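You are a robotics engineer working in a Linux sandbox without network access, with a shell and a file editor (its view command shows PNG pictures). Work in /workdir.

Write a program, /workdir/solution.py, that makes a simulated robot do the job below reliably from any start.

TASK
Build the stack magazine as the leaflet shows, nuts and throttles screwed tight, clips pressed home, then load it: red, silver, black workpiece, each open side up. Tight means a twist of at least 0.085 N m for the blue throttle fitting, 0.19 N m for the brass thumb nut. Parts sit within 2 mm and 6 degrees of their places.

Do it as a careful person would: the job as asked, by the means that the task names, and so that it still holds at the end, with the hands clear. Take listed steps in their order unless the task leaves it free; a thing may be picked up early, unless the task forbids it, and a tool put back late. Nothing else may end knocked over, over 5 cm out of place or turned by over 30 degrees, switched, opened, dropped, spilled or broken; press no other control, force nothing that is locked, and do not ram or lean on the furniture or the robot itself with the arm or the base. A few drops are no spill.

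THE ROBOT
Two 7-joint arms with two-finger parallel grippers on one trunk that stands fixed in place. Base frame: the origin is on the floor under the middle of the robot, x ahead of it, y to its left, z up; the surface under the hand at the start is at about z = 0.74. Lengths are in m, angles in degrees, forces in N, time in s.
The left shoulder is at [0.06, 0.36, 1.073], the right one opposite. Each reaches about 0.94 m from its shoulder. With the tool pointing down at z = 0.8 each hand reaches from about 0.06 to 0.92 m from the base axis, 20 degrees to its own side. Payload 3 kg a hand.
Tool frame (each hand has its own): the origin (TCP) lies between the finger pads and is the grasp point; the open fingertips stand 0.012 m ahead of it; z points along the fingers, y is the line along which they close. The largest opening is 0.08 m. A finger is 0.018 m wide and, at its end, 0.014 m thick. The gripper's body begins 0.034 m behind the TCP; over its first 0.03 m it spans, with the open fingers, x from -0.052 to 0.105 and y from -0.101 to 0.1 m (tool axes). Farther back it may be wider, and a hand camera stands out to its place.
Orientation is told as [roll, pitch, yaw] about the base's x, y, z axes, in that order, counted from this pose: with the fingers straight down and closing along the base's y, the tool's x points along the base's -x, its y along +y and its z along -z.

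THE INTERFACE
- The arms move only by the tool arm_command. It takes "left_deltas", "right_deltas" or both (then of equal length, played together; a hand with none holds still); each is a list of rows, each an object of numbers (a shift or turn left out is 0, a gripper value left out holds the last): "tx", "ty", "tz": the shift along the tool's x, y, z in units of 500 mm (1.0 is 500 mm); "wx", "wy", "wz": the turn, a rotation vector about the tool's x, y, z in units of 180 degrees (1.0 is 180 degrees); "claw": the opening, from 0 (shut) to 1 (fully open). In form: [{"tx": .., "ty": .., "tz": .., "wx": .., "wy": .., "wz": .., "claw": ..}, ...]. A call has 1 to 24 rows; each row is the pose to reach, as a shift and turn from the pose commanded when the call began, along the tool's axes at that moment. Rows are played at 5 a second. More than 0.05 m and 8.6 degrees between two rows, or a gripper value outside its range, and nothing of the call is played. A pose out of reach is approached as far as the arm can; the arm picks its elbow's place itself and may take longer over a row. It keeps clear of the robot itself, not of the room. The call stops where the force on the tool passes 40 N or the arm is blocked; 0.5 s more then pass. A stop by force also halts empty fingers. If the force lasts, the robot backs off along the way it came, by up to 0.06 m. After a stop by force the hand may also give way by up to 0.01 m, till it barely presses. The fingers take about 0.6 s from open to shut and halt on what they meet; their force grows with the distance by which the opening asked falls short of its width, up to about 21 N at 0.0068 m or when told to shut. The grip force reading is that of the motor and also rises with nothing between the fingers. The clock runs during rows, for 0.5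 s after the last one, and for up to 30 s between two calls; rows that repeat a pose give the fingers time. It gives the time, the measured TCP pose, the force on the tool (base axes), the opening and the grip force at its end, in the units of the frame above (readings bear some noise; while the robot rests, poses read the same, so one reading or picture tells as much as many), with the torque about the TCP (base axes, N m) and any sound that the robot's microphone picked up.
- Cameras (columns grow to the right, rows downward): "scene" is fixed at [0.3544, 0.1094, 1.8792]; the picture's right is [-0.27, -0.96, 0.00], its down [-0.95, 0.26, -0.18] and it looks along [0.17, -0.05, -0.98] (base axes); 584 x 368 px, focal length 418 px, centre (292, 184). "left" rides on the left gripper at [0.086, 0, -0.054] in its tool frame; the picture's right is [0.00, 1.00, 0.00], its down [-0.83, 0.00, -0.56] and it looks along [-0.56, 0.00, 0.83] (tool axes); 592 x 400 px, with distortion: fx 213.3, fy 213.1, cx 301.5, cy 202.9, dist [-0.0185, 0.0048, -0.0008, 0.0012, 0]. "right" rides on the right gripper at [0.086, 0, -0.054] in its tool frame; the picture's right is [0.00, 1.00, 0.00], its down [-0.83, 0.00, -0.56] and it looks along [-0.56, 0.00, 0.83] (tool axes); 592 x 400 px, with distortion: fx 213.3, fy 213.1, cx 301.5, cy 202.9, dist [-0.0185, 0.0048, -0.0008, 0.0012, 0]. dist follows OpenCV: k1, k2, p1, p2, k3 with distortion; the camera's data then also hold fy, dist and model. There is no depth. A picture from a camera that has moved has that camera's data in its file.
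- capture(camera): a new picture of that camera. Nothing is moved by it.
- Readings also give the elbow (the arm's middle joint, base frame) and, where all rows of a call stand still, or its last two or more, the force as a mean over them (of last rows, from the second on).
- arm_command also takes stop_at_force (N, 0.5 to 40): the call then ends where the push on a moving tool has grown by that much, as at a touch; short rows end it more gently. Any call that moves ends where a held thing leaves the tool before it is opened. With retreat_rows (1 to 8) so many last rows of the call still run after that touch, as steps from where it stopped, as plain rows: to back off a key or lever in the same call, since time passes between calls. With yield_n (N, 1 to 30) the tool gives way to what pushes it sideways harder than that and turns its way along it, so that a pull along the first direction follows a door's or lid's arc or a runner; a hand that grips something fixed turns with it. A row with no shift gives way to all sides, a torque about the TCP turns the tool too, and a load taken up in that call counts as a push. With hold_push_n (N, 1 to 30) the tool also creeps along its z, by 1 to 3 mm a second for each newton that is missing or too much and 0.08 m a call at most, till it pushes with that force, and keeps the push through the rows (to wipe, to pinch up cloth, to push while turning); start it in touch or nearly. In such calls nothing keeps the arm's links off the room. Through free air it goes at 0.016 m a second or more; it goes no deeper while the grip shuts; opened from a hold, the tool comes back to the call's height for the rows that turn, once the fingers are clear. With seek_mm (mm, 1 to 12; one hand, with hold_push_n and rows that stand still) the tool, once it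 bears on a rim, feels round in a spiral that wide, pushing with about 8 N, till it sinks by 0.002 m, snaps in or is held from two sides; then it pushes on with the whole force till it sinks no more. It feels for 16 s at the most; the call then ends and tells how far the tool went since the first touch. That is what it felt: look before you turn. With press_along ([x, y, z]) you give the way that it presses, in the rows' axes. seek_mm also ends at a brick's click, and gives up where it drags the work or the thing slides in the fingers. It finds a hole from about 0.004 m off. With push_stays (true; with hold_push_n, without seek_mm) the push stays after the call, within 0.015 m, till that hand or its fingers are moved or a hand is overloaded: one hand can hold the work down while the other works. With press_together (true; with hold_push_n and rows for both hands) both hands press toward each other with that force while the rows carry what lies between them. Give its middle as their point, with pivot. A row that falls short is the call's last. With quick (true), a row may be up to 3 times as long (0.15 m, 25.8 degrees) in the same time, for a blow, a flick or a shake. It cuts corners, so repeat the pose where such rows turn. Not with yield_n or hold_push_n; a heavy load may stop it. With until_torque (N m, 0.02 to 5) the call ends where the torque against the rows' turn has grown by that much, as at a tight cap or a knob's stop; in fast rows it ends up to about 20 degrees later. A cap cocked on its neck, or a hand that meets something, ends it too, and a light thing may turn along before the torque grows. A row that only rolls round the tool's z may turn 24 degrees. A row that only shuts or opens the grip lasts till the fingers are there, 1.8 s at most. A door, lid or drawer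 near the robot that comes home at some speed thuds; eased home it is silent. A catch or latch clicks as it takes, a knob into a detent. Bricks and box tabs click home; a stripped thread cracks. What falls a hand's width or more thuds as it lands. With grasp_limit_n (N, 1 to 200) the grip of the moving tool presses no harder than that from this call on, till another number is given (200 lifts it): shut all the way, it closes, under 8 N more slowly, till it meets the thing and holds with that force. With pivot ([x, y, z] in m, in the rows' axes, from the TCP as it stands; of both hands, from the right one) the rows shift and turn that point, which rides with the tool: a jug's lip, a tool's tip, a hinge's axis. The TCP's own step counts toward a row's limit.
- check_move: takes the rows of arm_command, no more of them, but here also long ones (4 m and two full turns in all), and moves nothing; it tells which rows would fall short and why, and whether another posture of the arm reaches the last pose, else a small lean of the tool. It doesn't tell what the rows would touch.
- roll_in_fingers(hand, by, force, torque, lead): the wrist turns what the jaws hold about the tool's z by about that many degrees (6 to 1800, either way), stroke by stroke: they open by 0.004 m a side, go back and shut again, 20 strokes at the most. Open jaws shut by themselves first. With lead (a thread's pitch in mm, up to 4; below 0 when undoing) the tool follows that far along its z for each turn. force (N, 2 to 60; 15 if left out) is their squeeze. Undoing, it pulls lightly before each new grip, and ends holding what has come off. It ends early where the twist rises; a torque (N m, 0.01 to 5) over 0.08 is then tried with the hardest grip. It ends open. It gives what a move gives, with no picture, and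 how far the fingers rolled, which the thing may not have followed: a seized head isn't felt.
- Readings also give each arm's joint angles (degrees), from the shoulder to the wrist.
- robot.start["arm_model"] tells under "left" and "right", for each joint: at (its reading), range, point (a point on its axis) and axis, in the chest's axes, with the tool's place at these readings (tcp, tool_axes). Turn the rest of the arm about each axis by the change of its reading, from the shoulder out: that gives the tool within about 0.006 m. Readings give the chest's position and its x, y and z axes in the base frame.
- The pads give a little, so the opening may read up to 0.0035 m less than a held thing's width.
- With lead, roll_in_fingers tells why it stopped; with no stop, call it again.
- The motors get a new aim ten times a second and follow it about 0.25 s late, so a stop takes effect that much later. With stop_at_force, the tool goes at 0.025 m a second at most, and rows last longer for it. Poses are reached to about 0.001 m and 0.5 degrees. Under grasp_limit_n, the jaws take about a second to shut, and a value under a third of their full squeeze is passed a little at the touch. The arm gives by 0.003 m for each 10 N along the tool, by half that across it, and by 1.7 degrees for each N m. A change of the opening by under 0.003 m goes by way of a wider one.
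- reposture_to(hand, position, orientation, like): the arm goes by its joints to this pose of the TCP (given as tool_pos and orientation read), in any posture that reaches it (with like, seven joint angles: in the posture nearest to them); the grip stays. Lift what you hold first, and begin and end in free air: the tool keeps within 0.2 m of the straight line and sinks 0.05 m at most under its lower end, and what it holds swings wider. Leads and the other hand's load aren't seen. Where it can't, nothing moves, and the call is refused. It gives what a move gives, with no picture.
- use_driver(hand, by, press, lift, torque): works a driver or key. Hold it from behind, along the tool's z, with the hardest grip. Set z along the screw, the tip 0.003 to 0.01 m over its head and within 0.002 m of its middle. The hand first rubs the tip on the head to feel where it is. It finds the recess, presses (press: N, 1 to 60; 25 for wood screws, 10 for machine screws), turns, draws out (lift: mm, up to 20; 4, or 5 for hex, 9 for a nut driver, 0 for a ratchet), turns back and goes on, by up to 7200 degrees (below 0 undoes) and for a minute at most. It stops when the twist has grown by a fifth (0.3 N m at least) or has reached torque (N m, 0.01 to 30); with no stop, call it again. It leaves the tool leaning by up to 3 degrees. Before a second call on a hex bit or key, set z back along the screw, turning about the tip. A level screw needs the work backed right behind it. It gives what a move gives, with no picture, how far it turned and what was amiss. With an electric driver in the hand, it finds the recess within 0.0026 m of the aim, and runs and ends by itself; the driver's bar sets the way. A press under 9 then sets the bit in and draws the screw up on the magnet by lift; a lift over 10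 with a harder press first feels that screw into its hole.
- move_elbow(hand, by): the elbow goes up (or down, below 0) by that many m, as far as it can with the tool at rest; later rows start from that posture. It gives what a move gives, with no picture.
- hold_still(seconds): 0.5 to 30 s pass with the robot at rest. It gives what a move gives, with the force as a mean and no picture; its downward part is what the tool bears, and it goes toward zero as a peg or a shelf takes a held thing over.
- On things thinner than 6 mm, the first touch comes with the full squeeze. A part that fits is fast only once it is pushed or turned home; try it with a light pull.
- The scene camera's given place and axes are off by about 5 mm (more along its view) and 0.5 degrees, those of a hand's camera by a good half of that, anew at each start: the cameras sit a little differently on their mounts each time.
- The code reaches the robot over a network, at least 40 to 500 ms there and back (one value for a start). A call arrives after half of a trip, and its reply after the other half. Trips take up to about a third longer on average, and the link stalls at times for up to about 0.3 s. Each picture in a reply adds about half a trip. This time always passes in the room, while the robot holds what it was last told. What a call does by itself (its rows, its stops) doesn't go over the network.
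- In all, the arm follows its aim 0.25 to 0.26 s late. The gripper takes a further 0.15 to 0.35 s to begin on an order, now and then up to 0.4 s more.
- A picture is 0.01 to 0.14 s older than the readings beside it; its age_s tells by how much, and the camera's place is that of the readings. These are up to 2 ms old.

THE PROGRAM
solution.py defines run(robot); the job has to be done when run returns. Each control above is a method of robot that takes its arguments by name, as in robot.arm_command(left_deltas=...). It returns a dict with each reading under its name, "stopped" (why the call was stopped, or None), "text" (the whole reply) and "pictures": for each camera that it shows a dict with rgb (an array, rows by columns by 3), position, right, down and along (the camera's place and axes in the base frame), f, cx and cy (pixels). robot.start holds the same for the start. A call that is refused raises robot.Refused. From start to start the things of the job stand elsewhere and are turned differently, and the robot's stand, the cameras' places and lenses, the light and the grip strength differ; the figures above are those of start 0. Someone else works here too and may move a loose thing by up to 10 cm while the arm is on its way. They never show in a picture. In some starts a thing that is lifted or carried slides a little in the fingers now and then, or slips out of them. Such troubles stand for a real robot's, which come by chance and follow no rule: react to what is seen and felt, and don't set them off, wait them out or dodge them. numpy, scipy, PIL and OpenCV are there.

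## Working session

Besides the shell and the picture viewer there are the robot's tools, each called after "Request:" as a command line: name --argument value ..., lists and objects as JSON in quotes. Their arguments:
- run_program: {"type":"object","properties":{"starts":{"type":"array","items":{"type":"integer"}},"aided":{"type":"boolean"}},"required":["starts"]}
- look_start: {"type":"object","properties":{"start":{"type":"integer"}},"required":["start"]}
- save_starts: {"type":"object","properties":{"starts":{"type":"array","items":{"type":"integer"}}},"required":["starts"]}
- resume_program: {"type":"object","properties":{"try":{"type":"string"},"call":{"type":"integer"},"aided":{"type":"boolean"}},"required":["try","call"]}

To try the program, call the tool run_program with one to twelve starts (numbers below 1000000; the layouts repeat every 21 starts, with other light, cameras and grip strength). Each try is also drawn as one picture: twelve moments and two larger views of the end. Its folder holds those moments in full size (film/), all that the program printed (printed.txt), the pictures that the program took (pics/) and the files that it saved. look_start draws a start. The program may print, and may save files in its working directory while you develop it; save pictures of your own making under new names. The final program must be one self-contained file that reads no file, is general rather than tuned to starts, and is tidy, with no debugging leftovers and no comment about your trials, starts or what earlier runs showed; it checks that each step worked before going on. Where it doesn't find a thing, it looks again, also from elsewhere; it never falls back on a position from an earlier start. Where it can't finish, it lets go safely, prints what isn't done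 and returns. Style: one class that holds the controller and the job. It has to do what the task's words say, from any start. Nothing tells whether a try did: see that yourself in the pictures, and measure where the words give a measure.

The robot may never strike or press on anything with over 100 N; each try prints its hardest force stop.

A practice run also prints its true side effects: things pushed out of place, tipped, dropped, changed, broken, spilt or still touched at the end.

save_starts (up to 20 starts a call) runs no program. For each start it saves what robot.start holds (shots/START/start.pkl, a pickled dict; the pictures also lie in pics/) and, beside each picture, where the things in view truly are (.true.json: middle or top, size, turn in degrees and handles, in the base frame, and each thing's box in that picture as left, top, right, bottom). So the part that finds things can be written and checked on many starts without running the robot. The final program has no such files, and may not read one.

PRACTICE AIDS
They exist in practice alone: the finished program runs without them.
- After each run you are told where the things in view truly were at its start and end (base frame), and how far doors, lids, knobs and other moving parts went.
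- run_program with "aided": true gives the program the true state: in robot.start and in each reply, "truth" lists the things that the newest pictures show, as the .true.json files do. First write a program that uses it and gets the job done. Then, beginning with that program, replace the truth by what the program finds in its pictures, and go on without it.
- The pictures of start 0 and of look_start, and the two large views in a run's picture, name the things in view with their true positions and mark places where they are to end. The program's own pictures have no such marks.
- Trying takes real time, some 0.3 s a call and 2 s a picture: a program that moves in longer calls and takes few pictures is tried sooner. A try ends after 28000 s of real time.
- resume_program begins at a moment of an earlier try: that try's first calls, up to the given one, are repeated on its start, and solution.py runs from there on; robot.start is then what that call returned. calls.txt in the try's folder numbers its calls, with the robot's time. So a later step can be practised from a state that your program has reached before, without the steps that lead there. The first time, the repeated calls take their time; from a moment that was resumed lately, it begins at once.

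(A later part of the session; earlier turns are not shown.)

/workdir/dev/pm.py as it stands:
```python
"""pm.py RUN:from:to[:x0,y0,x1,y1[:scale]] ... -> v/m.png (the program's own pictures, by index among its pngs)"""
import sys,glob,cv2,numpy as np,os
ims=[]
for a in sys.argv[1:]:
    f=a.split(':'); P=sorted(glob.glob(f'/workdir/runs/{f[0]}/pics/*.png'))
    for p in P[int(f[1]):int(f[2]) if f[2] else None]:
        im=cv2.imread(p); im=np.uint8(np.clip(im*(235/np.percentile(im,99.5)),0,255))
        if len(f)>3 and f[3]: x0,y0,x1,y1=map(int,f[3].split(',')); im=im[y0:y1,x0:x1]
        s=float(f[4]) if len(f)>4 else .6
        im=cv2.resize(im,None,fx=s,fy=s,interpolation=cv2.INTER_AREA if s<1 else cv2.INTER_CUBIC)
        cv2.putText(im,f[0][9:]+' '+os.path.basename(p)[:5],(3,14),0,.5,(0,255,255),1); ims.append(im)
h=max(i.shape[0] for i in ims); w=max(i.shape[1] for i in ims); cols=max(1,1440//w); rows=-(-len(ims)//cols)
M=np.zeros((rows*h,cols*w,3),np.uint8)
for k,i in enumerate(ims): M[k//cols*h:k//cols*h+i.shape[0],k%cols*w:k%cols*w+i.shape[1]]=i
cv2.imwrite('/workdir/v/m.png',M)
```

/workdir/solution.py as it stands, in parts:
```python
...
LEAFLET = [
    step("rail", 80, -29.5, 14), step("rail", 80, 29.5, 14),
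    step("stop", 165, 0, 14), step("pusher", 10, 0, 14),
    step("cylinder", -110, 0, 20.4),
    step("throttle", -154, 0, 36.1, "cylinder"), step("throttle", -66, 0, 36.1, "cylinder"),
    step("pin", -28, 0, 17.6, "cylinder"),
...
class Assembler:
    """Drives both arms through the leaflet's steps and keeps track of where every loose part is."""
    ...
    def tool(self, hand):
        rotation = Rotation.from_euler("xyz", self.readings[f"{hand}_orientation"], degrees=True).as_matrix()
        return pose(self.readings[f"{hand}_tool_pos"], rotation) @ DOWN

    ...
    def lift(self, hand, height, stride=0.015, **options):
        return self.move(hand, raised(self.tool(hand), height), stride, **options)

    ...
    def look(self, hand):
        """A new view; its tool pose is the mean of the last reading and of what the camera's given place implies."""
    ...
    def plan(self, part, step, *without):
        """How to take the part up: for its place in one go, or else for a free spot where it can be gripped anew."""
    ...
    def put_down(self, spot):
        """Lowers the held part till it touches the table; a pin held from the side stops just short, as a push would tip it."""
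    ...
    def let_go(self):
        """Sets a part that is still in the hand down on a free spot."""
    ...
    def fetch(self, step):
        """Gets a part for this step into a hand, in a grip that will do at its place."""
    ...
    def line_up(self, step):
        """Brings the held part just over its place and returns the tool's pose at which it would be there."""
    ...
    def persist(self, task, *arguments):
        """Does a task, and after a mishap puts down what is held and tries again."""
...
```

```bash
cd /workdir; sed -n 1388,1432p solution.py; sed -n 1595,1634p solution.py; sed -n 1687,1741p solution.py; sed -n 1886,1928p solution.py; cd dev; timeout 60 python pm.py 046_start191:-12: ; ls ../runs/046_start191/pics | tail -20
```

```text
    def places(self, step, maps, ways=None):
        """The ways to hold the step's part at its place, by default those with a firm grip."""
        ways = [way for way in grips(step.name, 0) if way.cost < LOOSE_GRIP] if ways is None else ways
        return holds(step.name, self.target(step), product(HANDS, ways), maps)

    def free_spots(self, part, rest, heights, shun):
        """Frames on the bare table where the part could rest, each with a cost for being crowded or out of the way."""
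        room = cv2.distanceTransform(np.uint8((heights == 0) & (self.free > 0)), cv2.DIST_L2, 3) * CELL
        footprint, found = skin(part.shape, 0.01), []
        yaws = range(0, (KINDS[part.name].period or 1) if upright(rest) else 360, 30)
        for x, y in product(np.arange(0.34, 0.82, 0.02), np.arange(-0.4, 0.41, 0.02)):
            place = shift(x, y, TABLE)
            if room[cells(place[:3, 3])] < 0.02 or (shun and distance(place, shun.frame) < 0.18):
                continue
            if any(distance(place, spot) < 0.07 for spot in self.bad_spots):
                continue
            way = distance(place, part.frame) + distance(place, self.plate.frame)
            far = max(max(norm(place[:2, 3] - shoulder(hand)[:2]) for hand in HANDS) - 0.74, 0)
            for spot in (place @ turn("z", yaw) @ rest for yaw in yaws):
                space = room[cells(apply(spot, footprint))].min()
                if space > 0.012:
                    cramped = 0.04 / min(space, 0.03) + 4 * (KINDS[part.name].relay - 8) * max(0.09 - space, 0)
                    found.append((spot, cramped + 3 * way + 10 * far))
        found.sort(key=lambda item: item[1])
        return found[:30] + found[30::max(len(found) // 120, 1)]

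    def plan_relay(self, part, picks, rest, seconds=(), shun=None):
        """How to set the part down on the table as in `rest`, where one of the second holds can take it up again."""
        heights = self.heights(part)
        maps, plans = padded(heights), []
        for spot, crowding in self.free_spots(part, rest, heights, shun) if picks else ():
            onward = min((second.cost + take.cost for second in seconds
                          for take in holds(part.name, spot, [(second.hand, second.grip)], maps)), default=np.inf)
            for pick in best_of_each_hand(picks) if onward < np.inf or not seconds else ():
                for put in holds(part.name, spot, [(pick.hand, pick.grip)], maps):
                    cost = pick.cost + put.cost - put.grip.cost + crowding + (onward if seconds else 0)
                    plans.append(new_plan(cost + KINDS[part.name].relay, part, pick, spot))
        return cheapest(plans)

    def plan_aside(self, part, shun):
        """How to move a part as it lies to a free spot, away from another one."""
        rest = rests(part.name)[rest_of(part.name, part.frame)]
        return self.plan_relay(part, picks_of(part, padded(self.heights(part))), rest, shun=shun)

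    def plan_righting(self, part, step, maps):
    def release(self):
        part, self.load = self.load, None
        part.frame = self.tool(part.hand) @ part.held
        self.set_gap(part.hand, part.width + 0.008)
        self.withdraw(part.hand)

    def withdraw(self, hand):
        self.lift(hand, 0.03, 0.008)
        self.lift(hand, 0.03, gap=0.08)

    def put_down(self, spot):
        """Lowers the held part till it touches the table; a pin held from the side stops just short, as a push would tip it."""
        part, hand = self.load, self.load.hand
        spot = spot @ self.best_spin(spot)
        self.bad_spots.append(spot)
        self.travel(hand, raised(spot @ inv(part.held), 0.025))
        self.measure_held(self.look(hand))
        goal = spot @ inv(part.held)
        room = apply(goal, hand_points(round(part.width, 3)))[:, 2].min() - TABLE - 0.001
        tippy = part.name == "pin" and upright(spot) and norm(lean_of(goal)) > 0.5
        if self.move(hand, raised(goal, 0.006), 0.005, stop_at_force=5):
            self.move(hand, raised(goal, 0.0015 if tippy else -min(room, 0.005)), 0.002, stop_at_force=3)
        if (self.tool(hand) - goal)[2, 3] > 0.018:
            raise RuntimeError(f"the {part.name} could not be set down")
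        self.bad_spots = []
        self.release()
        part.frame = shift(*(part.frame - spot)[:2, 3], TABLE - bounds(part.shape, spot)[0][2]) @ spot

    def let_go(self):
        """Sets a part that is still in the hand down on a free spot."""
        part = self.load
        if part:
            self.lift(part.hand, KINDS[part.name].entry + 0.01, 0.01)
            grip = Record(pose=inv(part.held), gap=round(part.width + 0.008, 3), cost=0)
            rest = rests(part.name)[rest_of(part.name, self.tool(part.hand) @ part.held)]
            plan = self.plan_relay(part, [Record(hand=part.hand, grip=grip, cost=0)], rest)
            if not plan:
                raise RuntimeError(f"there is no room to set the {part.name} down")
            self.put_down(plan.spot)

    def line_up(self, step):
        """Brings the held part just over its place and returns the tool's pose at which it would be there."""
        part, hand, entry = self.load, self.load.hand, KINDS[step.name].entry
        for _ in range(4):
            spin = self.best_spin(self.target(step))
            above = raised(self.target(step) @ spin @ inv(part.held), entry + 0.02)
            if distance(above, self.tool(hand)) < 0.01 and angle(inv(above) @ self.tool(hand)) < 10:
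                self.move(hand, above, 0.008)
            else:
                self.travel(hand, above)
            view = self.look(hand)
            self.measure_held(view)
            if self.track_plate(view):
                goal = self.exact_target(step, view) @ spin @ inv(part.held)
                if distance(goal, above) < 0.006 and angle(inv(goal) @ above) < 4:
                    self.move(hand, raised(goal, entry + 0.009), 0.004, stop_at_force=8)
                    self.move(hand, raised(goal, entry + 0.003), 0.002, stop_at_force=8)
                    return goal
        raise RuntimeError(f"the {step.name} could not be lined up")

    def insert(self, step):
        """Lowers the held part into its place by feel and lets it go there."""
        hand, kind = self.load.hand, KINDS[step.name]

        def short():
            return (self.tool(hand) - goal)[2, 3]

        def snapped():
            return kind.clips and self.clips_home > clips_before

        for attempt in range(3):
            goal, clips_before = raised(self.line_up(step), kind.thread), self.clips_home
            self.move(hand, raised(goal, 0 if step.fall else -0.005), 0.003, stop_at_force=5)
            levers = step.name == "throttle" and not attempt
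            for feeling in [{}] + [{"seek_mm": 3}] * (0 if levers else 2):
                if short() > 0.002 and not snapped():
                    self.press(hand, 6 if step.fall or kind.thread else 10, **feeling)
            if kind.clips and not snapped() and short() < kind.entry - 0.002:
                self.lift(hand, -short() - 0.008, 0.003, stop_at_force=18)
            leeway = 0.002 if kind.clips or kind.thread else 0.003 + 0.0025 * attempt
            if snapped() or (short() < leeway and distance(self.tool(hand), goal) < 0.004):
                if step.fall or step.name == "pusher":
                    self.centre(step)
                elif step.name == "rail":
                    outward = self.plate.frame[:3, 1] * np.sign(step.seat[1, 3])
                    self.move(hand, shift(*0.002 * outward) @ self.tool(hand), 0.0005, stop_at_force=2.5)
                return self.release()
            clips_before = self.clips_home
            came_out = self.lift(hand, kind.entry + 0.005 - short(), 0.001 if kind.thread else 0.004,
                                 stop_at_force=10 if kind.thread else 15)
            if kind.thread and (not came_out or self.clips_home < clips_before):
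                self.press(hand, 6)
                return self.release()
        raise RuntimeError(f"the {step.name} would not go in")

        return None

    def mount(self, step):
        part, thread = self.in_place(step), KINDS[step.name].thread
        if not part:
            part = self.fetch(step)
            self.insert(step)
            self.inspect(part, step, part.hand, thread)
        if thread:
            self.inspect(part, step, self.screw(part, step))
        self.parts = [other for other in self.parts if other is not part]
        self.done.append(step)
        self.plate.shape = assembly([done for done in self.done if not done.fall])

    def persist(self, task, *arguments):
        """Does a task, and after a mishap puts down what is held and tries again."""
        for attempts_left in reversed(range(ATTEMPTS)):
            try:
                self.let_go()
                return task(*arguments)
            except self.mishaps:
                if not attempts_left:
                    raise

    def run(self):
        try:
            self.persist(self.survey)
            self.persist(self.draw_plate_near)
            for step in LEAFLET[len(self.done):]:
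                self.persist(self.mount, step)
                self.persist(self.secure_clips)
        except self.mishaps as trouble:
            self.faults.append(f"{trouble}; left undone: {', '.join(step.name for step in LEAFLET[len(self.done):])}")
        if self.clips_open():
            self.faults.append("a clip would not snap home")
        for hand in HANDS:
            with suppress(*self.mishaps):
                self.persist(self.park, hand)
        print(f"Not done: {'; '.join(self.faults)}." if self.faults else "The magazine is built and loaded.")


def run(robot):
    Assembler(robot).run()
247_right.json
247_right.png
249_right.json
249_right.png
251_right.json
251_right.png
253_right.json
253_right.png
258_right.json
258_right.png
265_right.json
265_right.png
269_left.json
269_left.png
277_left.json
277_left.png
287_left.json
287_left.png
298_left.json
298_left.png
```

View /workdir/v/m.png

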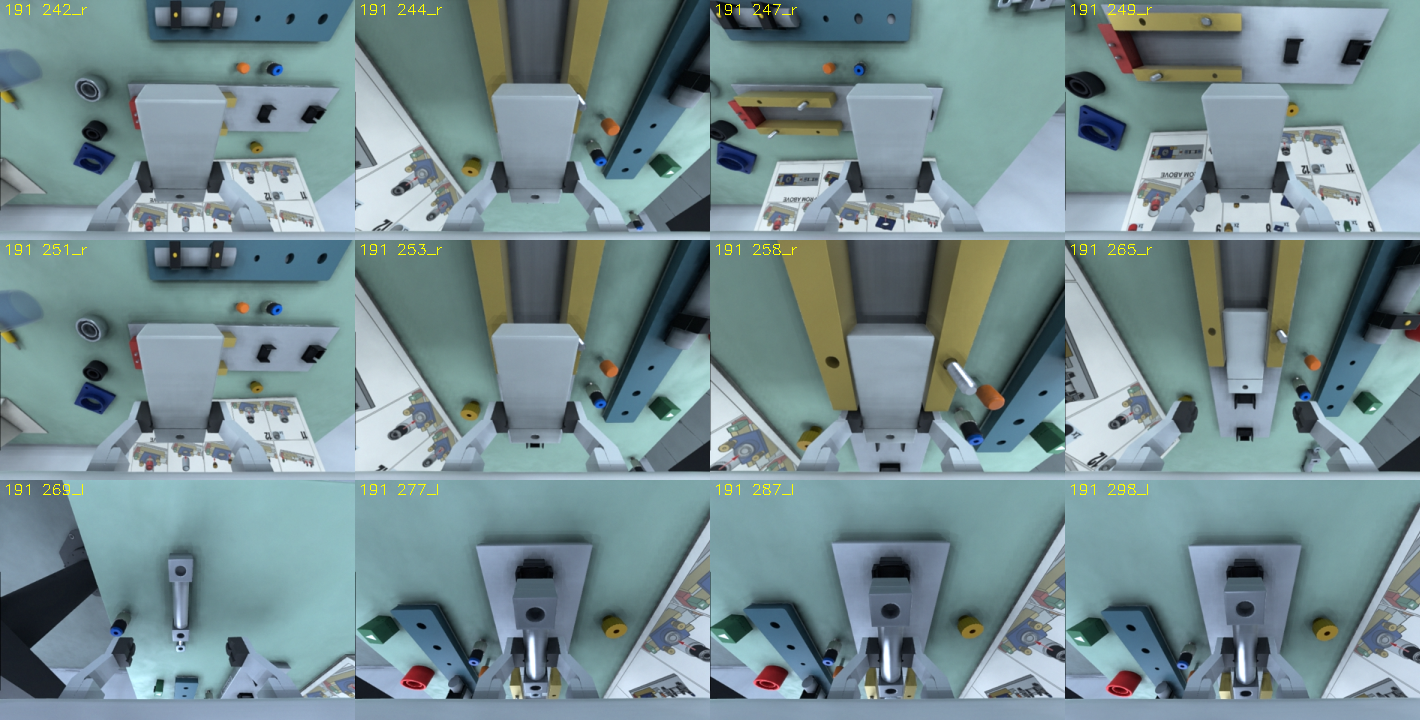

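```bash
cd /workdir; nproc; for d in runs/046_start*; do echo $d $(stat -c %y $d/solution.py | cut -c12-19) $(ls -tr --full-time $d/pics | sed -n 2p | awk '{print substr($7,1,8)}') $(ls -t --full-time $d/pics | sed -n 2p | awk '{print substr($7,1,8)}') $(stat -c %y $d/printed.txt | cut -c12-19) $(wc -l < $d/calls.txt); done; ls runs | cut -c1-3 | sort | uniq -c | tail -25 | tr '\n' ';'; sed -n 1544,1594p solution.py; sed -n 1655,1669p solution.py; grep -n "^def holds" -A22 solution.py; grep -n "^ATTEMPTS" solution.py
```

```text
2
runs/046_start191 17:16:54 00:00:00 00:00:00 17:37:34 286
runs/046_start192 17:16:50 00:00:00 00:00:00 18:02:04 563
runs/046_start193 17:16:34 00:00:00 00:00:00 18:01:50 490
runs/046_start194 17:16:24 00:00:00 00:00:00 17:57:08 442
runs/046_start195 17:16:56 00:00:00 00:00:00 17:57:11 458
runs/046_start196 17:16:30 00:00:00 00:00:00 17:58:07 484
runs/046_start197 17:15:54 00:00:00 00:00:00 18:01:06 516
runs/046_start198 17:16:58 00:00:00 00:00:00 17:59:10 488
runs/046_start199 17:15:56 00:00:00 00:00:00 18:00:00 516
runs/046_start200 17:16:24 00:00:00 00:00:00 17:57:20 457
runs/046_start201 17:15:53 00:00:00 00:00:00 18:00:16 477
runs/046_start202 17:15:54 00:00:00 00:00:00 17:59:23 464
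      1 022;      1 023;      1 024;      1 025;     12 026;      1 027;     12 028;      1 029;      1 030;      1 031;      1 032;      1 033;      1 034;     12 035;      1 036;      1 037;      1 038;     12 039;      4 040;     12 041;     12 042;     12 043;     12 044;     12 045;     12 046;    def pick(self, part, hold):
        """Grips the part and lifts it; False if a close look or the fingers tell that it lies otherwise than planned."""
        hand, grip = hold.hand, hold.grip
        part.snags.append(id(grip))
        goal = self.aim(part, hand, part.frame @ hold.spin @ grip.pose)
        if goal is None:
            return False
        self.move(hand, raised(goal, 0.03), gap=grip.gap, stop_at_force=10)
        if self.move(hand, raised(goal, 0.007), 0.005, stop_at_force=6):
            self.move(hand, goal, 0.003, stop_at_force=6)
        if (self.tool(hand) - goal)[2, 3] < 0.003:
            self.set_gap(hand, 0)
        width = self.gap(hand) + 0.001
        if not (grip.width - 0.004 if upright(part.frame) else grip.width / 3) < width < grip.width + 0.004:
            if width < 0.002:
                part.lost = True
                part.misses.append(part.frame)
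            self.set_gap(hand, grip.gap)
            self.lift(hand, 0.06)
            return False
        part.held = inv(self.tool(hand)) @ goal @ inv(grip.pose)
        part.held[1, 3] = inv(grip.pose)[1, 3]
        part.hand, part.width, part.carrier, self.load = hand, width, None, part
        part.misses, part.snags = [], []
        self.lift(hand, 0.025, 0.01)
        return True

    def measure_held(self, view):
        """Finds how the held part sits in the fingers, where it may have slid, mostly downward, or swung if it is long."""
        part, long = self.load, size(self.load.name, np.eye(4))[0] > 120
        guesses = [slide @ part.held for slide in SLIDES]
        if long:
            guesses += [turn("y", swing) @ part.held for swing in (-8, 8)]
            guesses += [part.held @ shift(x * MM) for x in (-24, -12, 12, 24)]
        tilts = (0, 0) if part.name.endswith("workpiece") else (1, 3 if KINDS[part.name].period else 1)
        slack = (2, 0.3, 1.5, *tilts, 1)
        trials = [rate(part, view.tool @ guess, [view], slack, self.others(part), view.tool) for guess in guesses]
        for trial in trials:
            aside = 0 if long else min(distance(trial.frame, view.tool @ part.held), 0.004)
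            trial.merit -= 0.08 * (trial is not trials[0]) + 60 * aside
        part.frame = max(trials, key=lambda trial: trial.merit).frame
        part.held = inv(view.tool) @ part.frame

    def best_spin(self, frame):
        """The turn of the held part at this frame that suits the arm best."""
        part = self.load
        maps, points = padded(self.heights(part)), hand_points(round(part.width + 0.008, 3))
        tools = [(spin, frame @ spin @ inv(part.held)) for spin in spins(part.name)]
        return min(tools, key=lambda item: (pose_cost(part.hand, item[1], points, maps), stretch(part.hand, item[1])
                                            + abs(wrist_turn(part.hand, item[1])) / 1000))[0]

    def fetch(self, step):
        """Gets a part for this step into a hand, in a grip that will do at its place."""
        for _ in range(12):
            self.find_lost()
            plan = self.next_move(step)
            if plan.stroke:
                self.draw(plan.part, plan.hold, plan.stroke)
            elif self.pick(plan.part, plan.hold):
                if plan.spot is None:
                    return plan.part
                self.put_down(plan.spot)
        raise RuntimeError(f"the {step.name} could not be picked up")

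    # ------------------------------------------------------------ the job

922:def holds(name, frame, ways, maps):
923-    """Those of the ways (hand, grip) that work on a part at this frame, each at its best turn, the cheapest first."""
924-    found, turns = [], spins(name)
925-    for hand, grip in ways:
926-        tools = [frame @ spin @ grip.pose for spin in turns]
927-        costs = [pose_cost(hand, tool, hand_points(grip.gap), maps) for tool in tools]
928-        best = np.argmin(costs)
929-        if costs[best] < np.inf:
930-            found.append(Record(cost=costs[best] + grip.cost, hand=hand, grip=grip, spin=turns[best]))
931-    return sorted(found, key=lambda hold: hold.cost)
932-
933-
934-def picks_at(name, frame, maps):
935-    """The ways to take up a part that lies at this frame."""
936-    return holds(name, frame, product(HANDS, grips(name, rest_of(name, frame))), maps)
937-
938-
939-def picks_of(part, maps, ways=None):
940-    """The ways to take up a part where it is, by default with any of its grips, but for those that have twice failed there."""
941-    ways = grips(part.name, rest_of(part.name, part.frame)) if ways is None else ways
942-    return holds(part.name, part.frame, product(HANDS, [way for way in ways if part.snags.count(id(way)) < 2]), maps)
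943-
944-
1051:ATTEMPTS = 6
```

```bash
cd /workdir/runs; prev=""; for n in $(ls | cut -c1-3 | sort -u | tail -30); do c=$(ls -d ${n}_* | wc -l); a=$(stat -c %Y ${n}_*/solution.py | sort -n | head -1); b=$(stat -c %Y ${n}_*/printed.txt | sort -n | tail -1); p=$(stat -c %Y ${n}_*/pics/* 2>/dev/null| sort -n | head -1); echo $n n=$c sol=$(date -u -d @$a +%T) firstpic=$(date -u -d @$p +%T) end=$(date -u -d @$b +%T) calls=$(cat ${n}_*/calls.txt | wc -l); done
```

```text
017 n=3 sol=23:02:05 firstpic=00:00:00 end=23:49:10 calls=1301
018 n=5 sol=00:05:47 firstpic=00:00:00 end=00:44:04 calls=1973
019 n=6 sol=01:27:15 firstpic=00:00:00 end=01:52:12 calls=1268
020 n=10 sol=03:15:49 firstpic=00:00:00 end=03:57:37 calls=5758
021 n=10 sol=04:05:00 firstpic=00:00:00 end=04:45:43 calls=3678
022 n=1 sol=04:52:28 firstpic=00:00:00 end=04:52:29 calls=75
023 n=1 sol=04:54:43 firstpic=00:00:00 end=04:54:44 calls=68
024 n=1 sol=04:56:58 firstpic=00:00:00 end=04:56:59 calls=195
025 n=1 sol=05:17:03 firstpic=00:00:00 end=05:17:03 calls=507
026 n=12 sol=05:46:10 firstpic=00:00:00 end=06:22:23 calls=5692
027 n=1 sol=06:33:14 firstpic=00:00:00 end=06:37:41 calls=190
028 n=12 sol=06:41:58 firstpic=00:00:00 end=07:19:19 calls=5439
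029 n=1 sol=07:25:42 firstpic=00:00:00 end=07:25:43 calls=263
030 n=1 sol=07:35:49 firstpic=00:00:00 end=07:37:00 calls=254
031 n=1 sol=07:38:04 firstpic=00:00:00 end=07:38:04 calls=238
032 n=1 sol=07:39:48 firstpic=00:00:00 end=07:39:48 calls=441
033 n=1 sol=08:12:13 firstpic=00:00:00 end=08:12:13 calls=569
034 n=1 sol=08:30:02 firstpic=00:00:00 end=08:30:02 calls=374
035 n=12 sol=08:52:18 firstpic=00:00:00 end=09:36:29 calls=5777
036 n=1 sol=09:45:37 firstpic=00:00:00 end=09:45:37 calls=415
037 n=1 sol=10:42:08 firstpic=00:00:00 end=10:42:08 calls=497
038 n=1 sol=11:55:44 firstpic=00:00:00 end=12:15:05 calls=489
039 n=12 sol=12:18:33 firstpic=00:00:00 end=12:55:42 calls=5621
040 n=4 sol=13:08:08 firstpic=00:00:00 end=13:33:57 calls=1708
041 n=12 sol=13:55:26 firstpic=00:00:00 end=14:13:36 calls=1147
042 n=12 sol=14:26:54 firstpic=00:00:00 end=14:54:34 calls=3728
043 n=12 sol=15:01:17 firstpic=00:00:00 end=15:32:03 calls=5682
044 n=12 sol=15:35:36 firstpic=00:00:00 end=16:11:35 calls=6120
045 n=12 sol=16:37:25 firstpic=00:00:00 end=16:38:38 calls=2893
046 n=12 sol=17:15:53 firstpic=00:00:00 end=18:02:04 calls=5641
```

```bash
cd /workdir; grep -n "self\.load\b.*=\|self\.load =" solution.py; grep -n "Record\b" solution.py | head -3; grep -n "origin" solution.py | head; grep -n "self.mishaps =" solution.py
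python - <<'E'
s=open('/workdir/dev/old/clean_ctx14a.py').read()
def sub(a,b):
    global s
    assert s.count(a)==1,a
    s=s.replace(a,b)
sub('''        part.misses, part.snags = [], []
        self.lift(hand, 0.025, 0.01)''','''        part.misses, part.snags, part.taken_from = [], [], self.tool(hand) @ part.held
        self.lift(hand, 0.025, 0.01)''')
sub('''down on a free spot."""
        part = self.load
        if part:''','''down on a free spot, or else back where it was taken from."""
        part = self.load
        if part:''')
sub('''            if not plan:
                raise RuntimeError(f"there is no room to set the {part.name} down")
            self.put_down(plan.spot)''','''            self.put_down(plan.spot if plan else part.taken_from)''')
open('/workdir/dev/old/clean_ctx15.py','w').write(s)
t=s+'''

def run(robot):
    job = Assembler(robot)
    job.persist(job.survey)
    step = next(step for step in LEAFLET if step.name == "cylinder")
    part = job.fetch(step)
    print("taken from", part.taken_from[:3, 3].round(4))
    job.line_up(step)
    job.plan_relay = lambda *arguments, **options: None
    job.let_go()
    print("put back at", part.frame[:3, 3].round(4), "load", job.load)
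    job.look(part.hand)
    raise RuntimeError("end of the short trial of the put-back branch")
'''
open('/workdir/dev/trial15.py','w').write(t)
E
diff dev/old/clean_ctx14a.py dev/old/clean_ctx15.py; python -m py_compile dev/old/clean_ctx15.py dev/trial15.py && cp dev/trial15.py solution.py
```

```text
1066:        self.plate = self.free = self.load = None
1089:            part.lost, self.load = True, None
1142:        if self.load and self.load.hand == hand:
1566:        part.hand, part.width, part.carrier, self.load = hand, width, None, part
1596:        part, self.load = self.load, None
6:from types import SimpleNamespace as Record
74:    return Record(form=form, low=np.minimum(low, high), high=np.maximum(low, high), colour=colour, axis=axis,
98:    return [Record(**{**vars(s), "low": ends.min(0), "high": ends.max(0)}) for s, ends in zip(shape, corners)]
140:def trace(shape, origin, rays):
148:        a, b = (s.low + skin - origin) / rays, (s.high - skin - origin) / rays
152:            offset, slope = (origin - (s.low + s.high) / 2)[..., plane], rays[:, plane]
355:    origins = apply(back, at_height(spots.reshape(-1, 2), 2.0))
356:    depth, which = trace(shape, origins, np.tile(-back[:3, 2], (len(origins), 1)))
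843:    """The ways in which a part can stand or lie at the origin, upright first."""
983:    """Poses of the hand with shut fingers whose lowest edge is at the origin."""
1101:        origins = {hand: self.tool(hand) for hand in paths}
1106:                steps = [untwist(inv(origins[hand]) @ goal) / np.repeat([0.5, np.pi], 3) for goal in goals]
1110:                origins[hand] = goals[-1]
1059:        self.mishaps = (RuntimeError, ValueError, cv2.error, robot.Refused)
1567c1567
<         part.misses, part.snags = [], []
---
>         part.misses, part.snags, part.taken_from = [], [], self.tool(hand) @ part.held
1624c1624
<         """Sets a part that is still in the hand down on a free spot."""
---
>         """Sets a part that is still in the hand down on a free spot, or else back where it was taken from."""
1631,1633c1631
<             if not plan:
<                 raise RuntimeError(f"there is no room to set the {part.name} down")
<             self.put_down(plan.spot)
---
>             self.put_down(plan.spot if plan else part.taken_from)
```

Request:
run_program --starts '[191]' --aided true

```text
start 191: the program crashed; ended at 127 s after 53 calls; force stops 0; side effects: none; picture: runs/047_start191/film.png
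truly, at the start (base frame, m): feeder base plate middle [0.7, -0.075, 0.771], turned -90.0 degrees; gold guide rail middle [0.695, 0.293, 0.753], turned 2.0 degrees; gold guide rail middle [0.931, 0.198, 0.753], turned 21.0 degrees; white pusher middle [0.619, 0.184, 0.751], turned -138.0 degrees; orange link pin middle [0.617, -0.072, 0.756], turned 56.0 degrees; red end stop middle [0.553, 0.086, 0.756], turned -97.0 degrees; blue tube bridge middle [0.851, -0.394, 0.75], turned -39.0 degrees; clear magazine tube middle [0.619, -0.422, 0.775], turned 51.0 degrees; red workpiece middle [0.483, -0.111, 0.752], turned -115.0 degrees; silver workpiece middle [0.652, -0.315, 0.752], turned 46.0 degrees; black workpiece middle [0.746, -0.346, 0.752], turned -105.0 degrees; push cylinder middle [0.536, 0.221, 0.751], turned -87.0 degrees; blue throttle fitting middle [0.462, 0.209, 0.757], turned 95.0 degrees; blue throttle fitting middle [0.618, -0.027, 0.757], turned -111.0 degrees; black reed switch middle [0.559, -0.123, 0.772], turned -90.0 degrees; black reed switch middle [0.559, -0.169, 0.772], turned -90.0 degrees
truly, at the end (base frame, m): feeder base plate middle [0.7, -0.075, 0.771], turned -90.0 degrees; gold guide rail middle [0.695, 0.293, 0.753], turned 2.0 degrees; gold guide rail middle [0.931, 0.198, 0.753], turned 21.0 degrees; white pusher middle [0.619, 0.184, 0.751], turned -138.0 degrees; orange link pin middle [0.617, -0.072, 0.756], turned 56.0 degrees; red end stop middle [0.553, 0.086, 0.756], turned -97.0 degrees; blue tube bridge middle [0.851, -0.394, 0.75], turned -39.0 degrees; clear magazine tube middle [0.619, -0.422, 0.775], turned 51.0 degrees; red workpiece middle [0.483, -0.111, 0.752], turned -115.0 degrees; silver workpiece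 middle [0.652, -0.315, 0.752], turned 46.0 degrees; black workpiece middle [0.746, -0.346, 0.752], turned -105.0 degrees; push cylinder middle [0.534, 0.221, 0.751], turned -87.0 degrees; blue throttle fitting middle [0.462, 0.209, 0.757], turned 95.0 degrees; blue throttle fitting middle [0.618, -0.027, 0.757], turned -111.0 degrees; black reed switch middle [0.559, -0.123, 0.772], turned -90.0 degrees; black reed switch middle [0.559, -0.169, 0.772], turned -90.0 degrees
taken from [0.5345 0.2381 0.74  ]
put back at [0.5342 0.2375 0.74  ] load None
Traceback (most recent call last):
  File "solution.py", line 1940, in run
    raise RuntimeError("end of the short trial of the put-back branch")
RuntimeError: end of the short trial of the put-back branch
```

```bash
cd /workdir; cp dev/old/clean_ctx15.py solution.py; tail -5 solution.py; cat runs/047_start191/printed.txt; wc -l runs/047_start191/calls.txt
```

```text
        print(f"Not done: {'; '.join(self.faults)}." if self.faults else "The magazine is built and loaded.")


def run(robot):
    Assembler(robot).run()
taken from [0.5345 0.2381 0.74  ]
put back at [0.5342 0.2375 0.74  ] load None
Traceback (most recent call last):
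  File "solution.py", line 1940, in run
    raise RuntimeError("end of the short trial of the put-back branch")
RuntimeError: end of the short trial of the put-back branch
53 runs/047_start191/calls.txt
```

View /workdir/runs/047_start191/film.png

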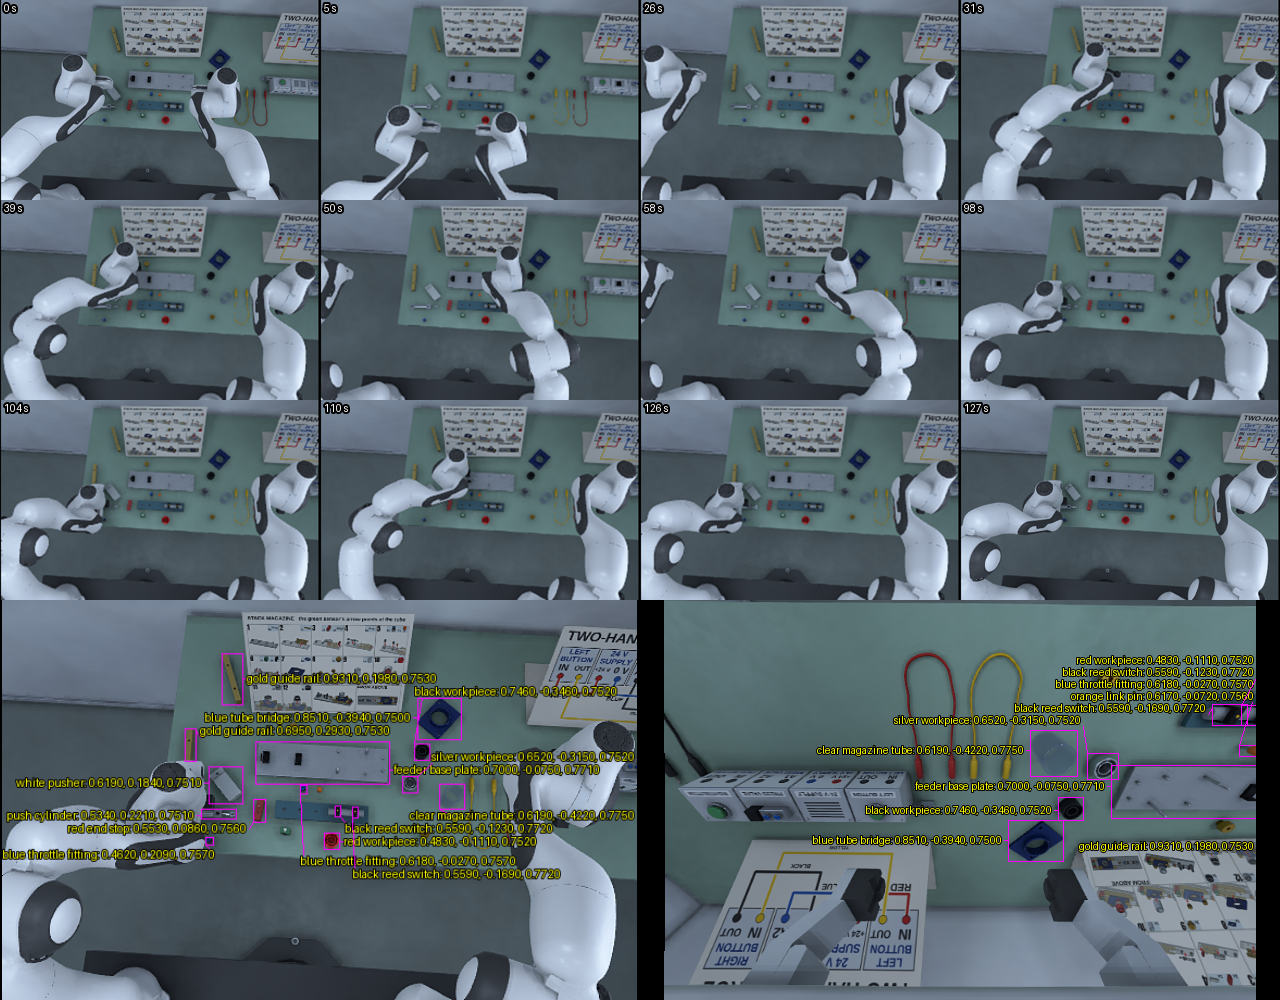

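```bash
cd /workdir; diff runs/046_start202/solution.py solution.py; python -c "import runpy; m=runpy.run_path('solution.py'); print(m['run'], m['Assembler'])"; grep -c "^class " solution.py; grep -n "open(\|trial of\|truth" solution.py
```

```text
1567c1567
<         part.misses, part.snags = [], []
---
>         part.misses, part.snags, part.taken_from = [], [], self.tool(hand) @ part.held
1624c1624
<         """Sets a part that is still in the hand down on a free spot."""
---
>         """Sets a part that is still in the hand down on a free spot, or else back where it was taken from."""
1631,1633c1631
<             if not plan:
<                 raise RuntimeError(f"there is no room to set the {part.name} down")
<             self.put_down(plan.spot)
---
>             self.put_down(plan.spot if plan else part.taken_from)
<function run at 0x7f387bec5800> <class '<run_path>.Assembler'>
1
1762:    def clips_open(self):
1769:            if not self.clips_open():
1917:        if self.clips_open():
```

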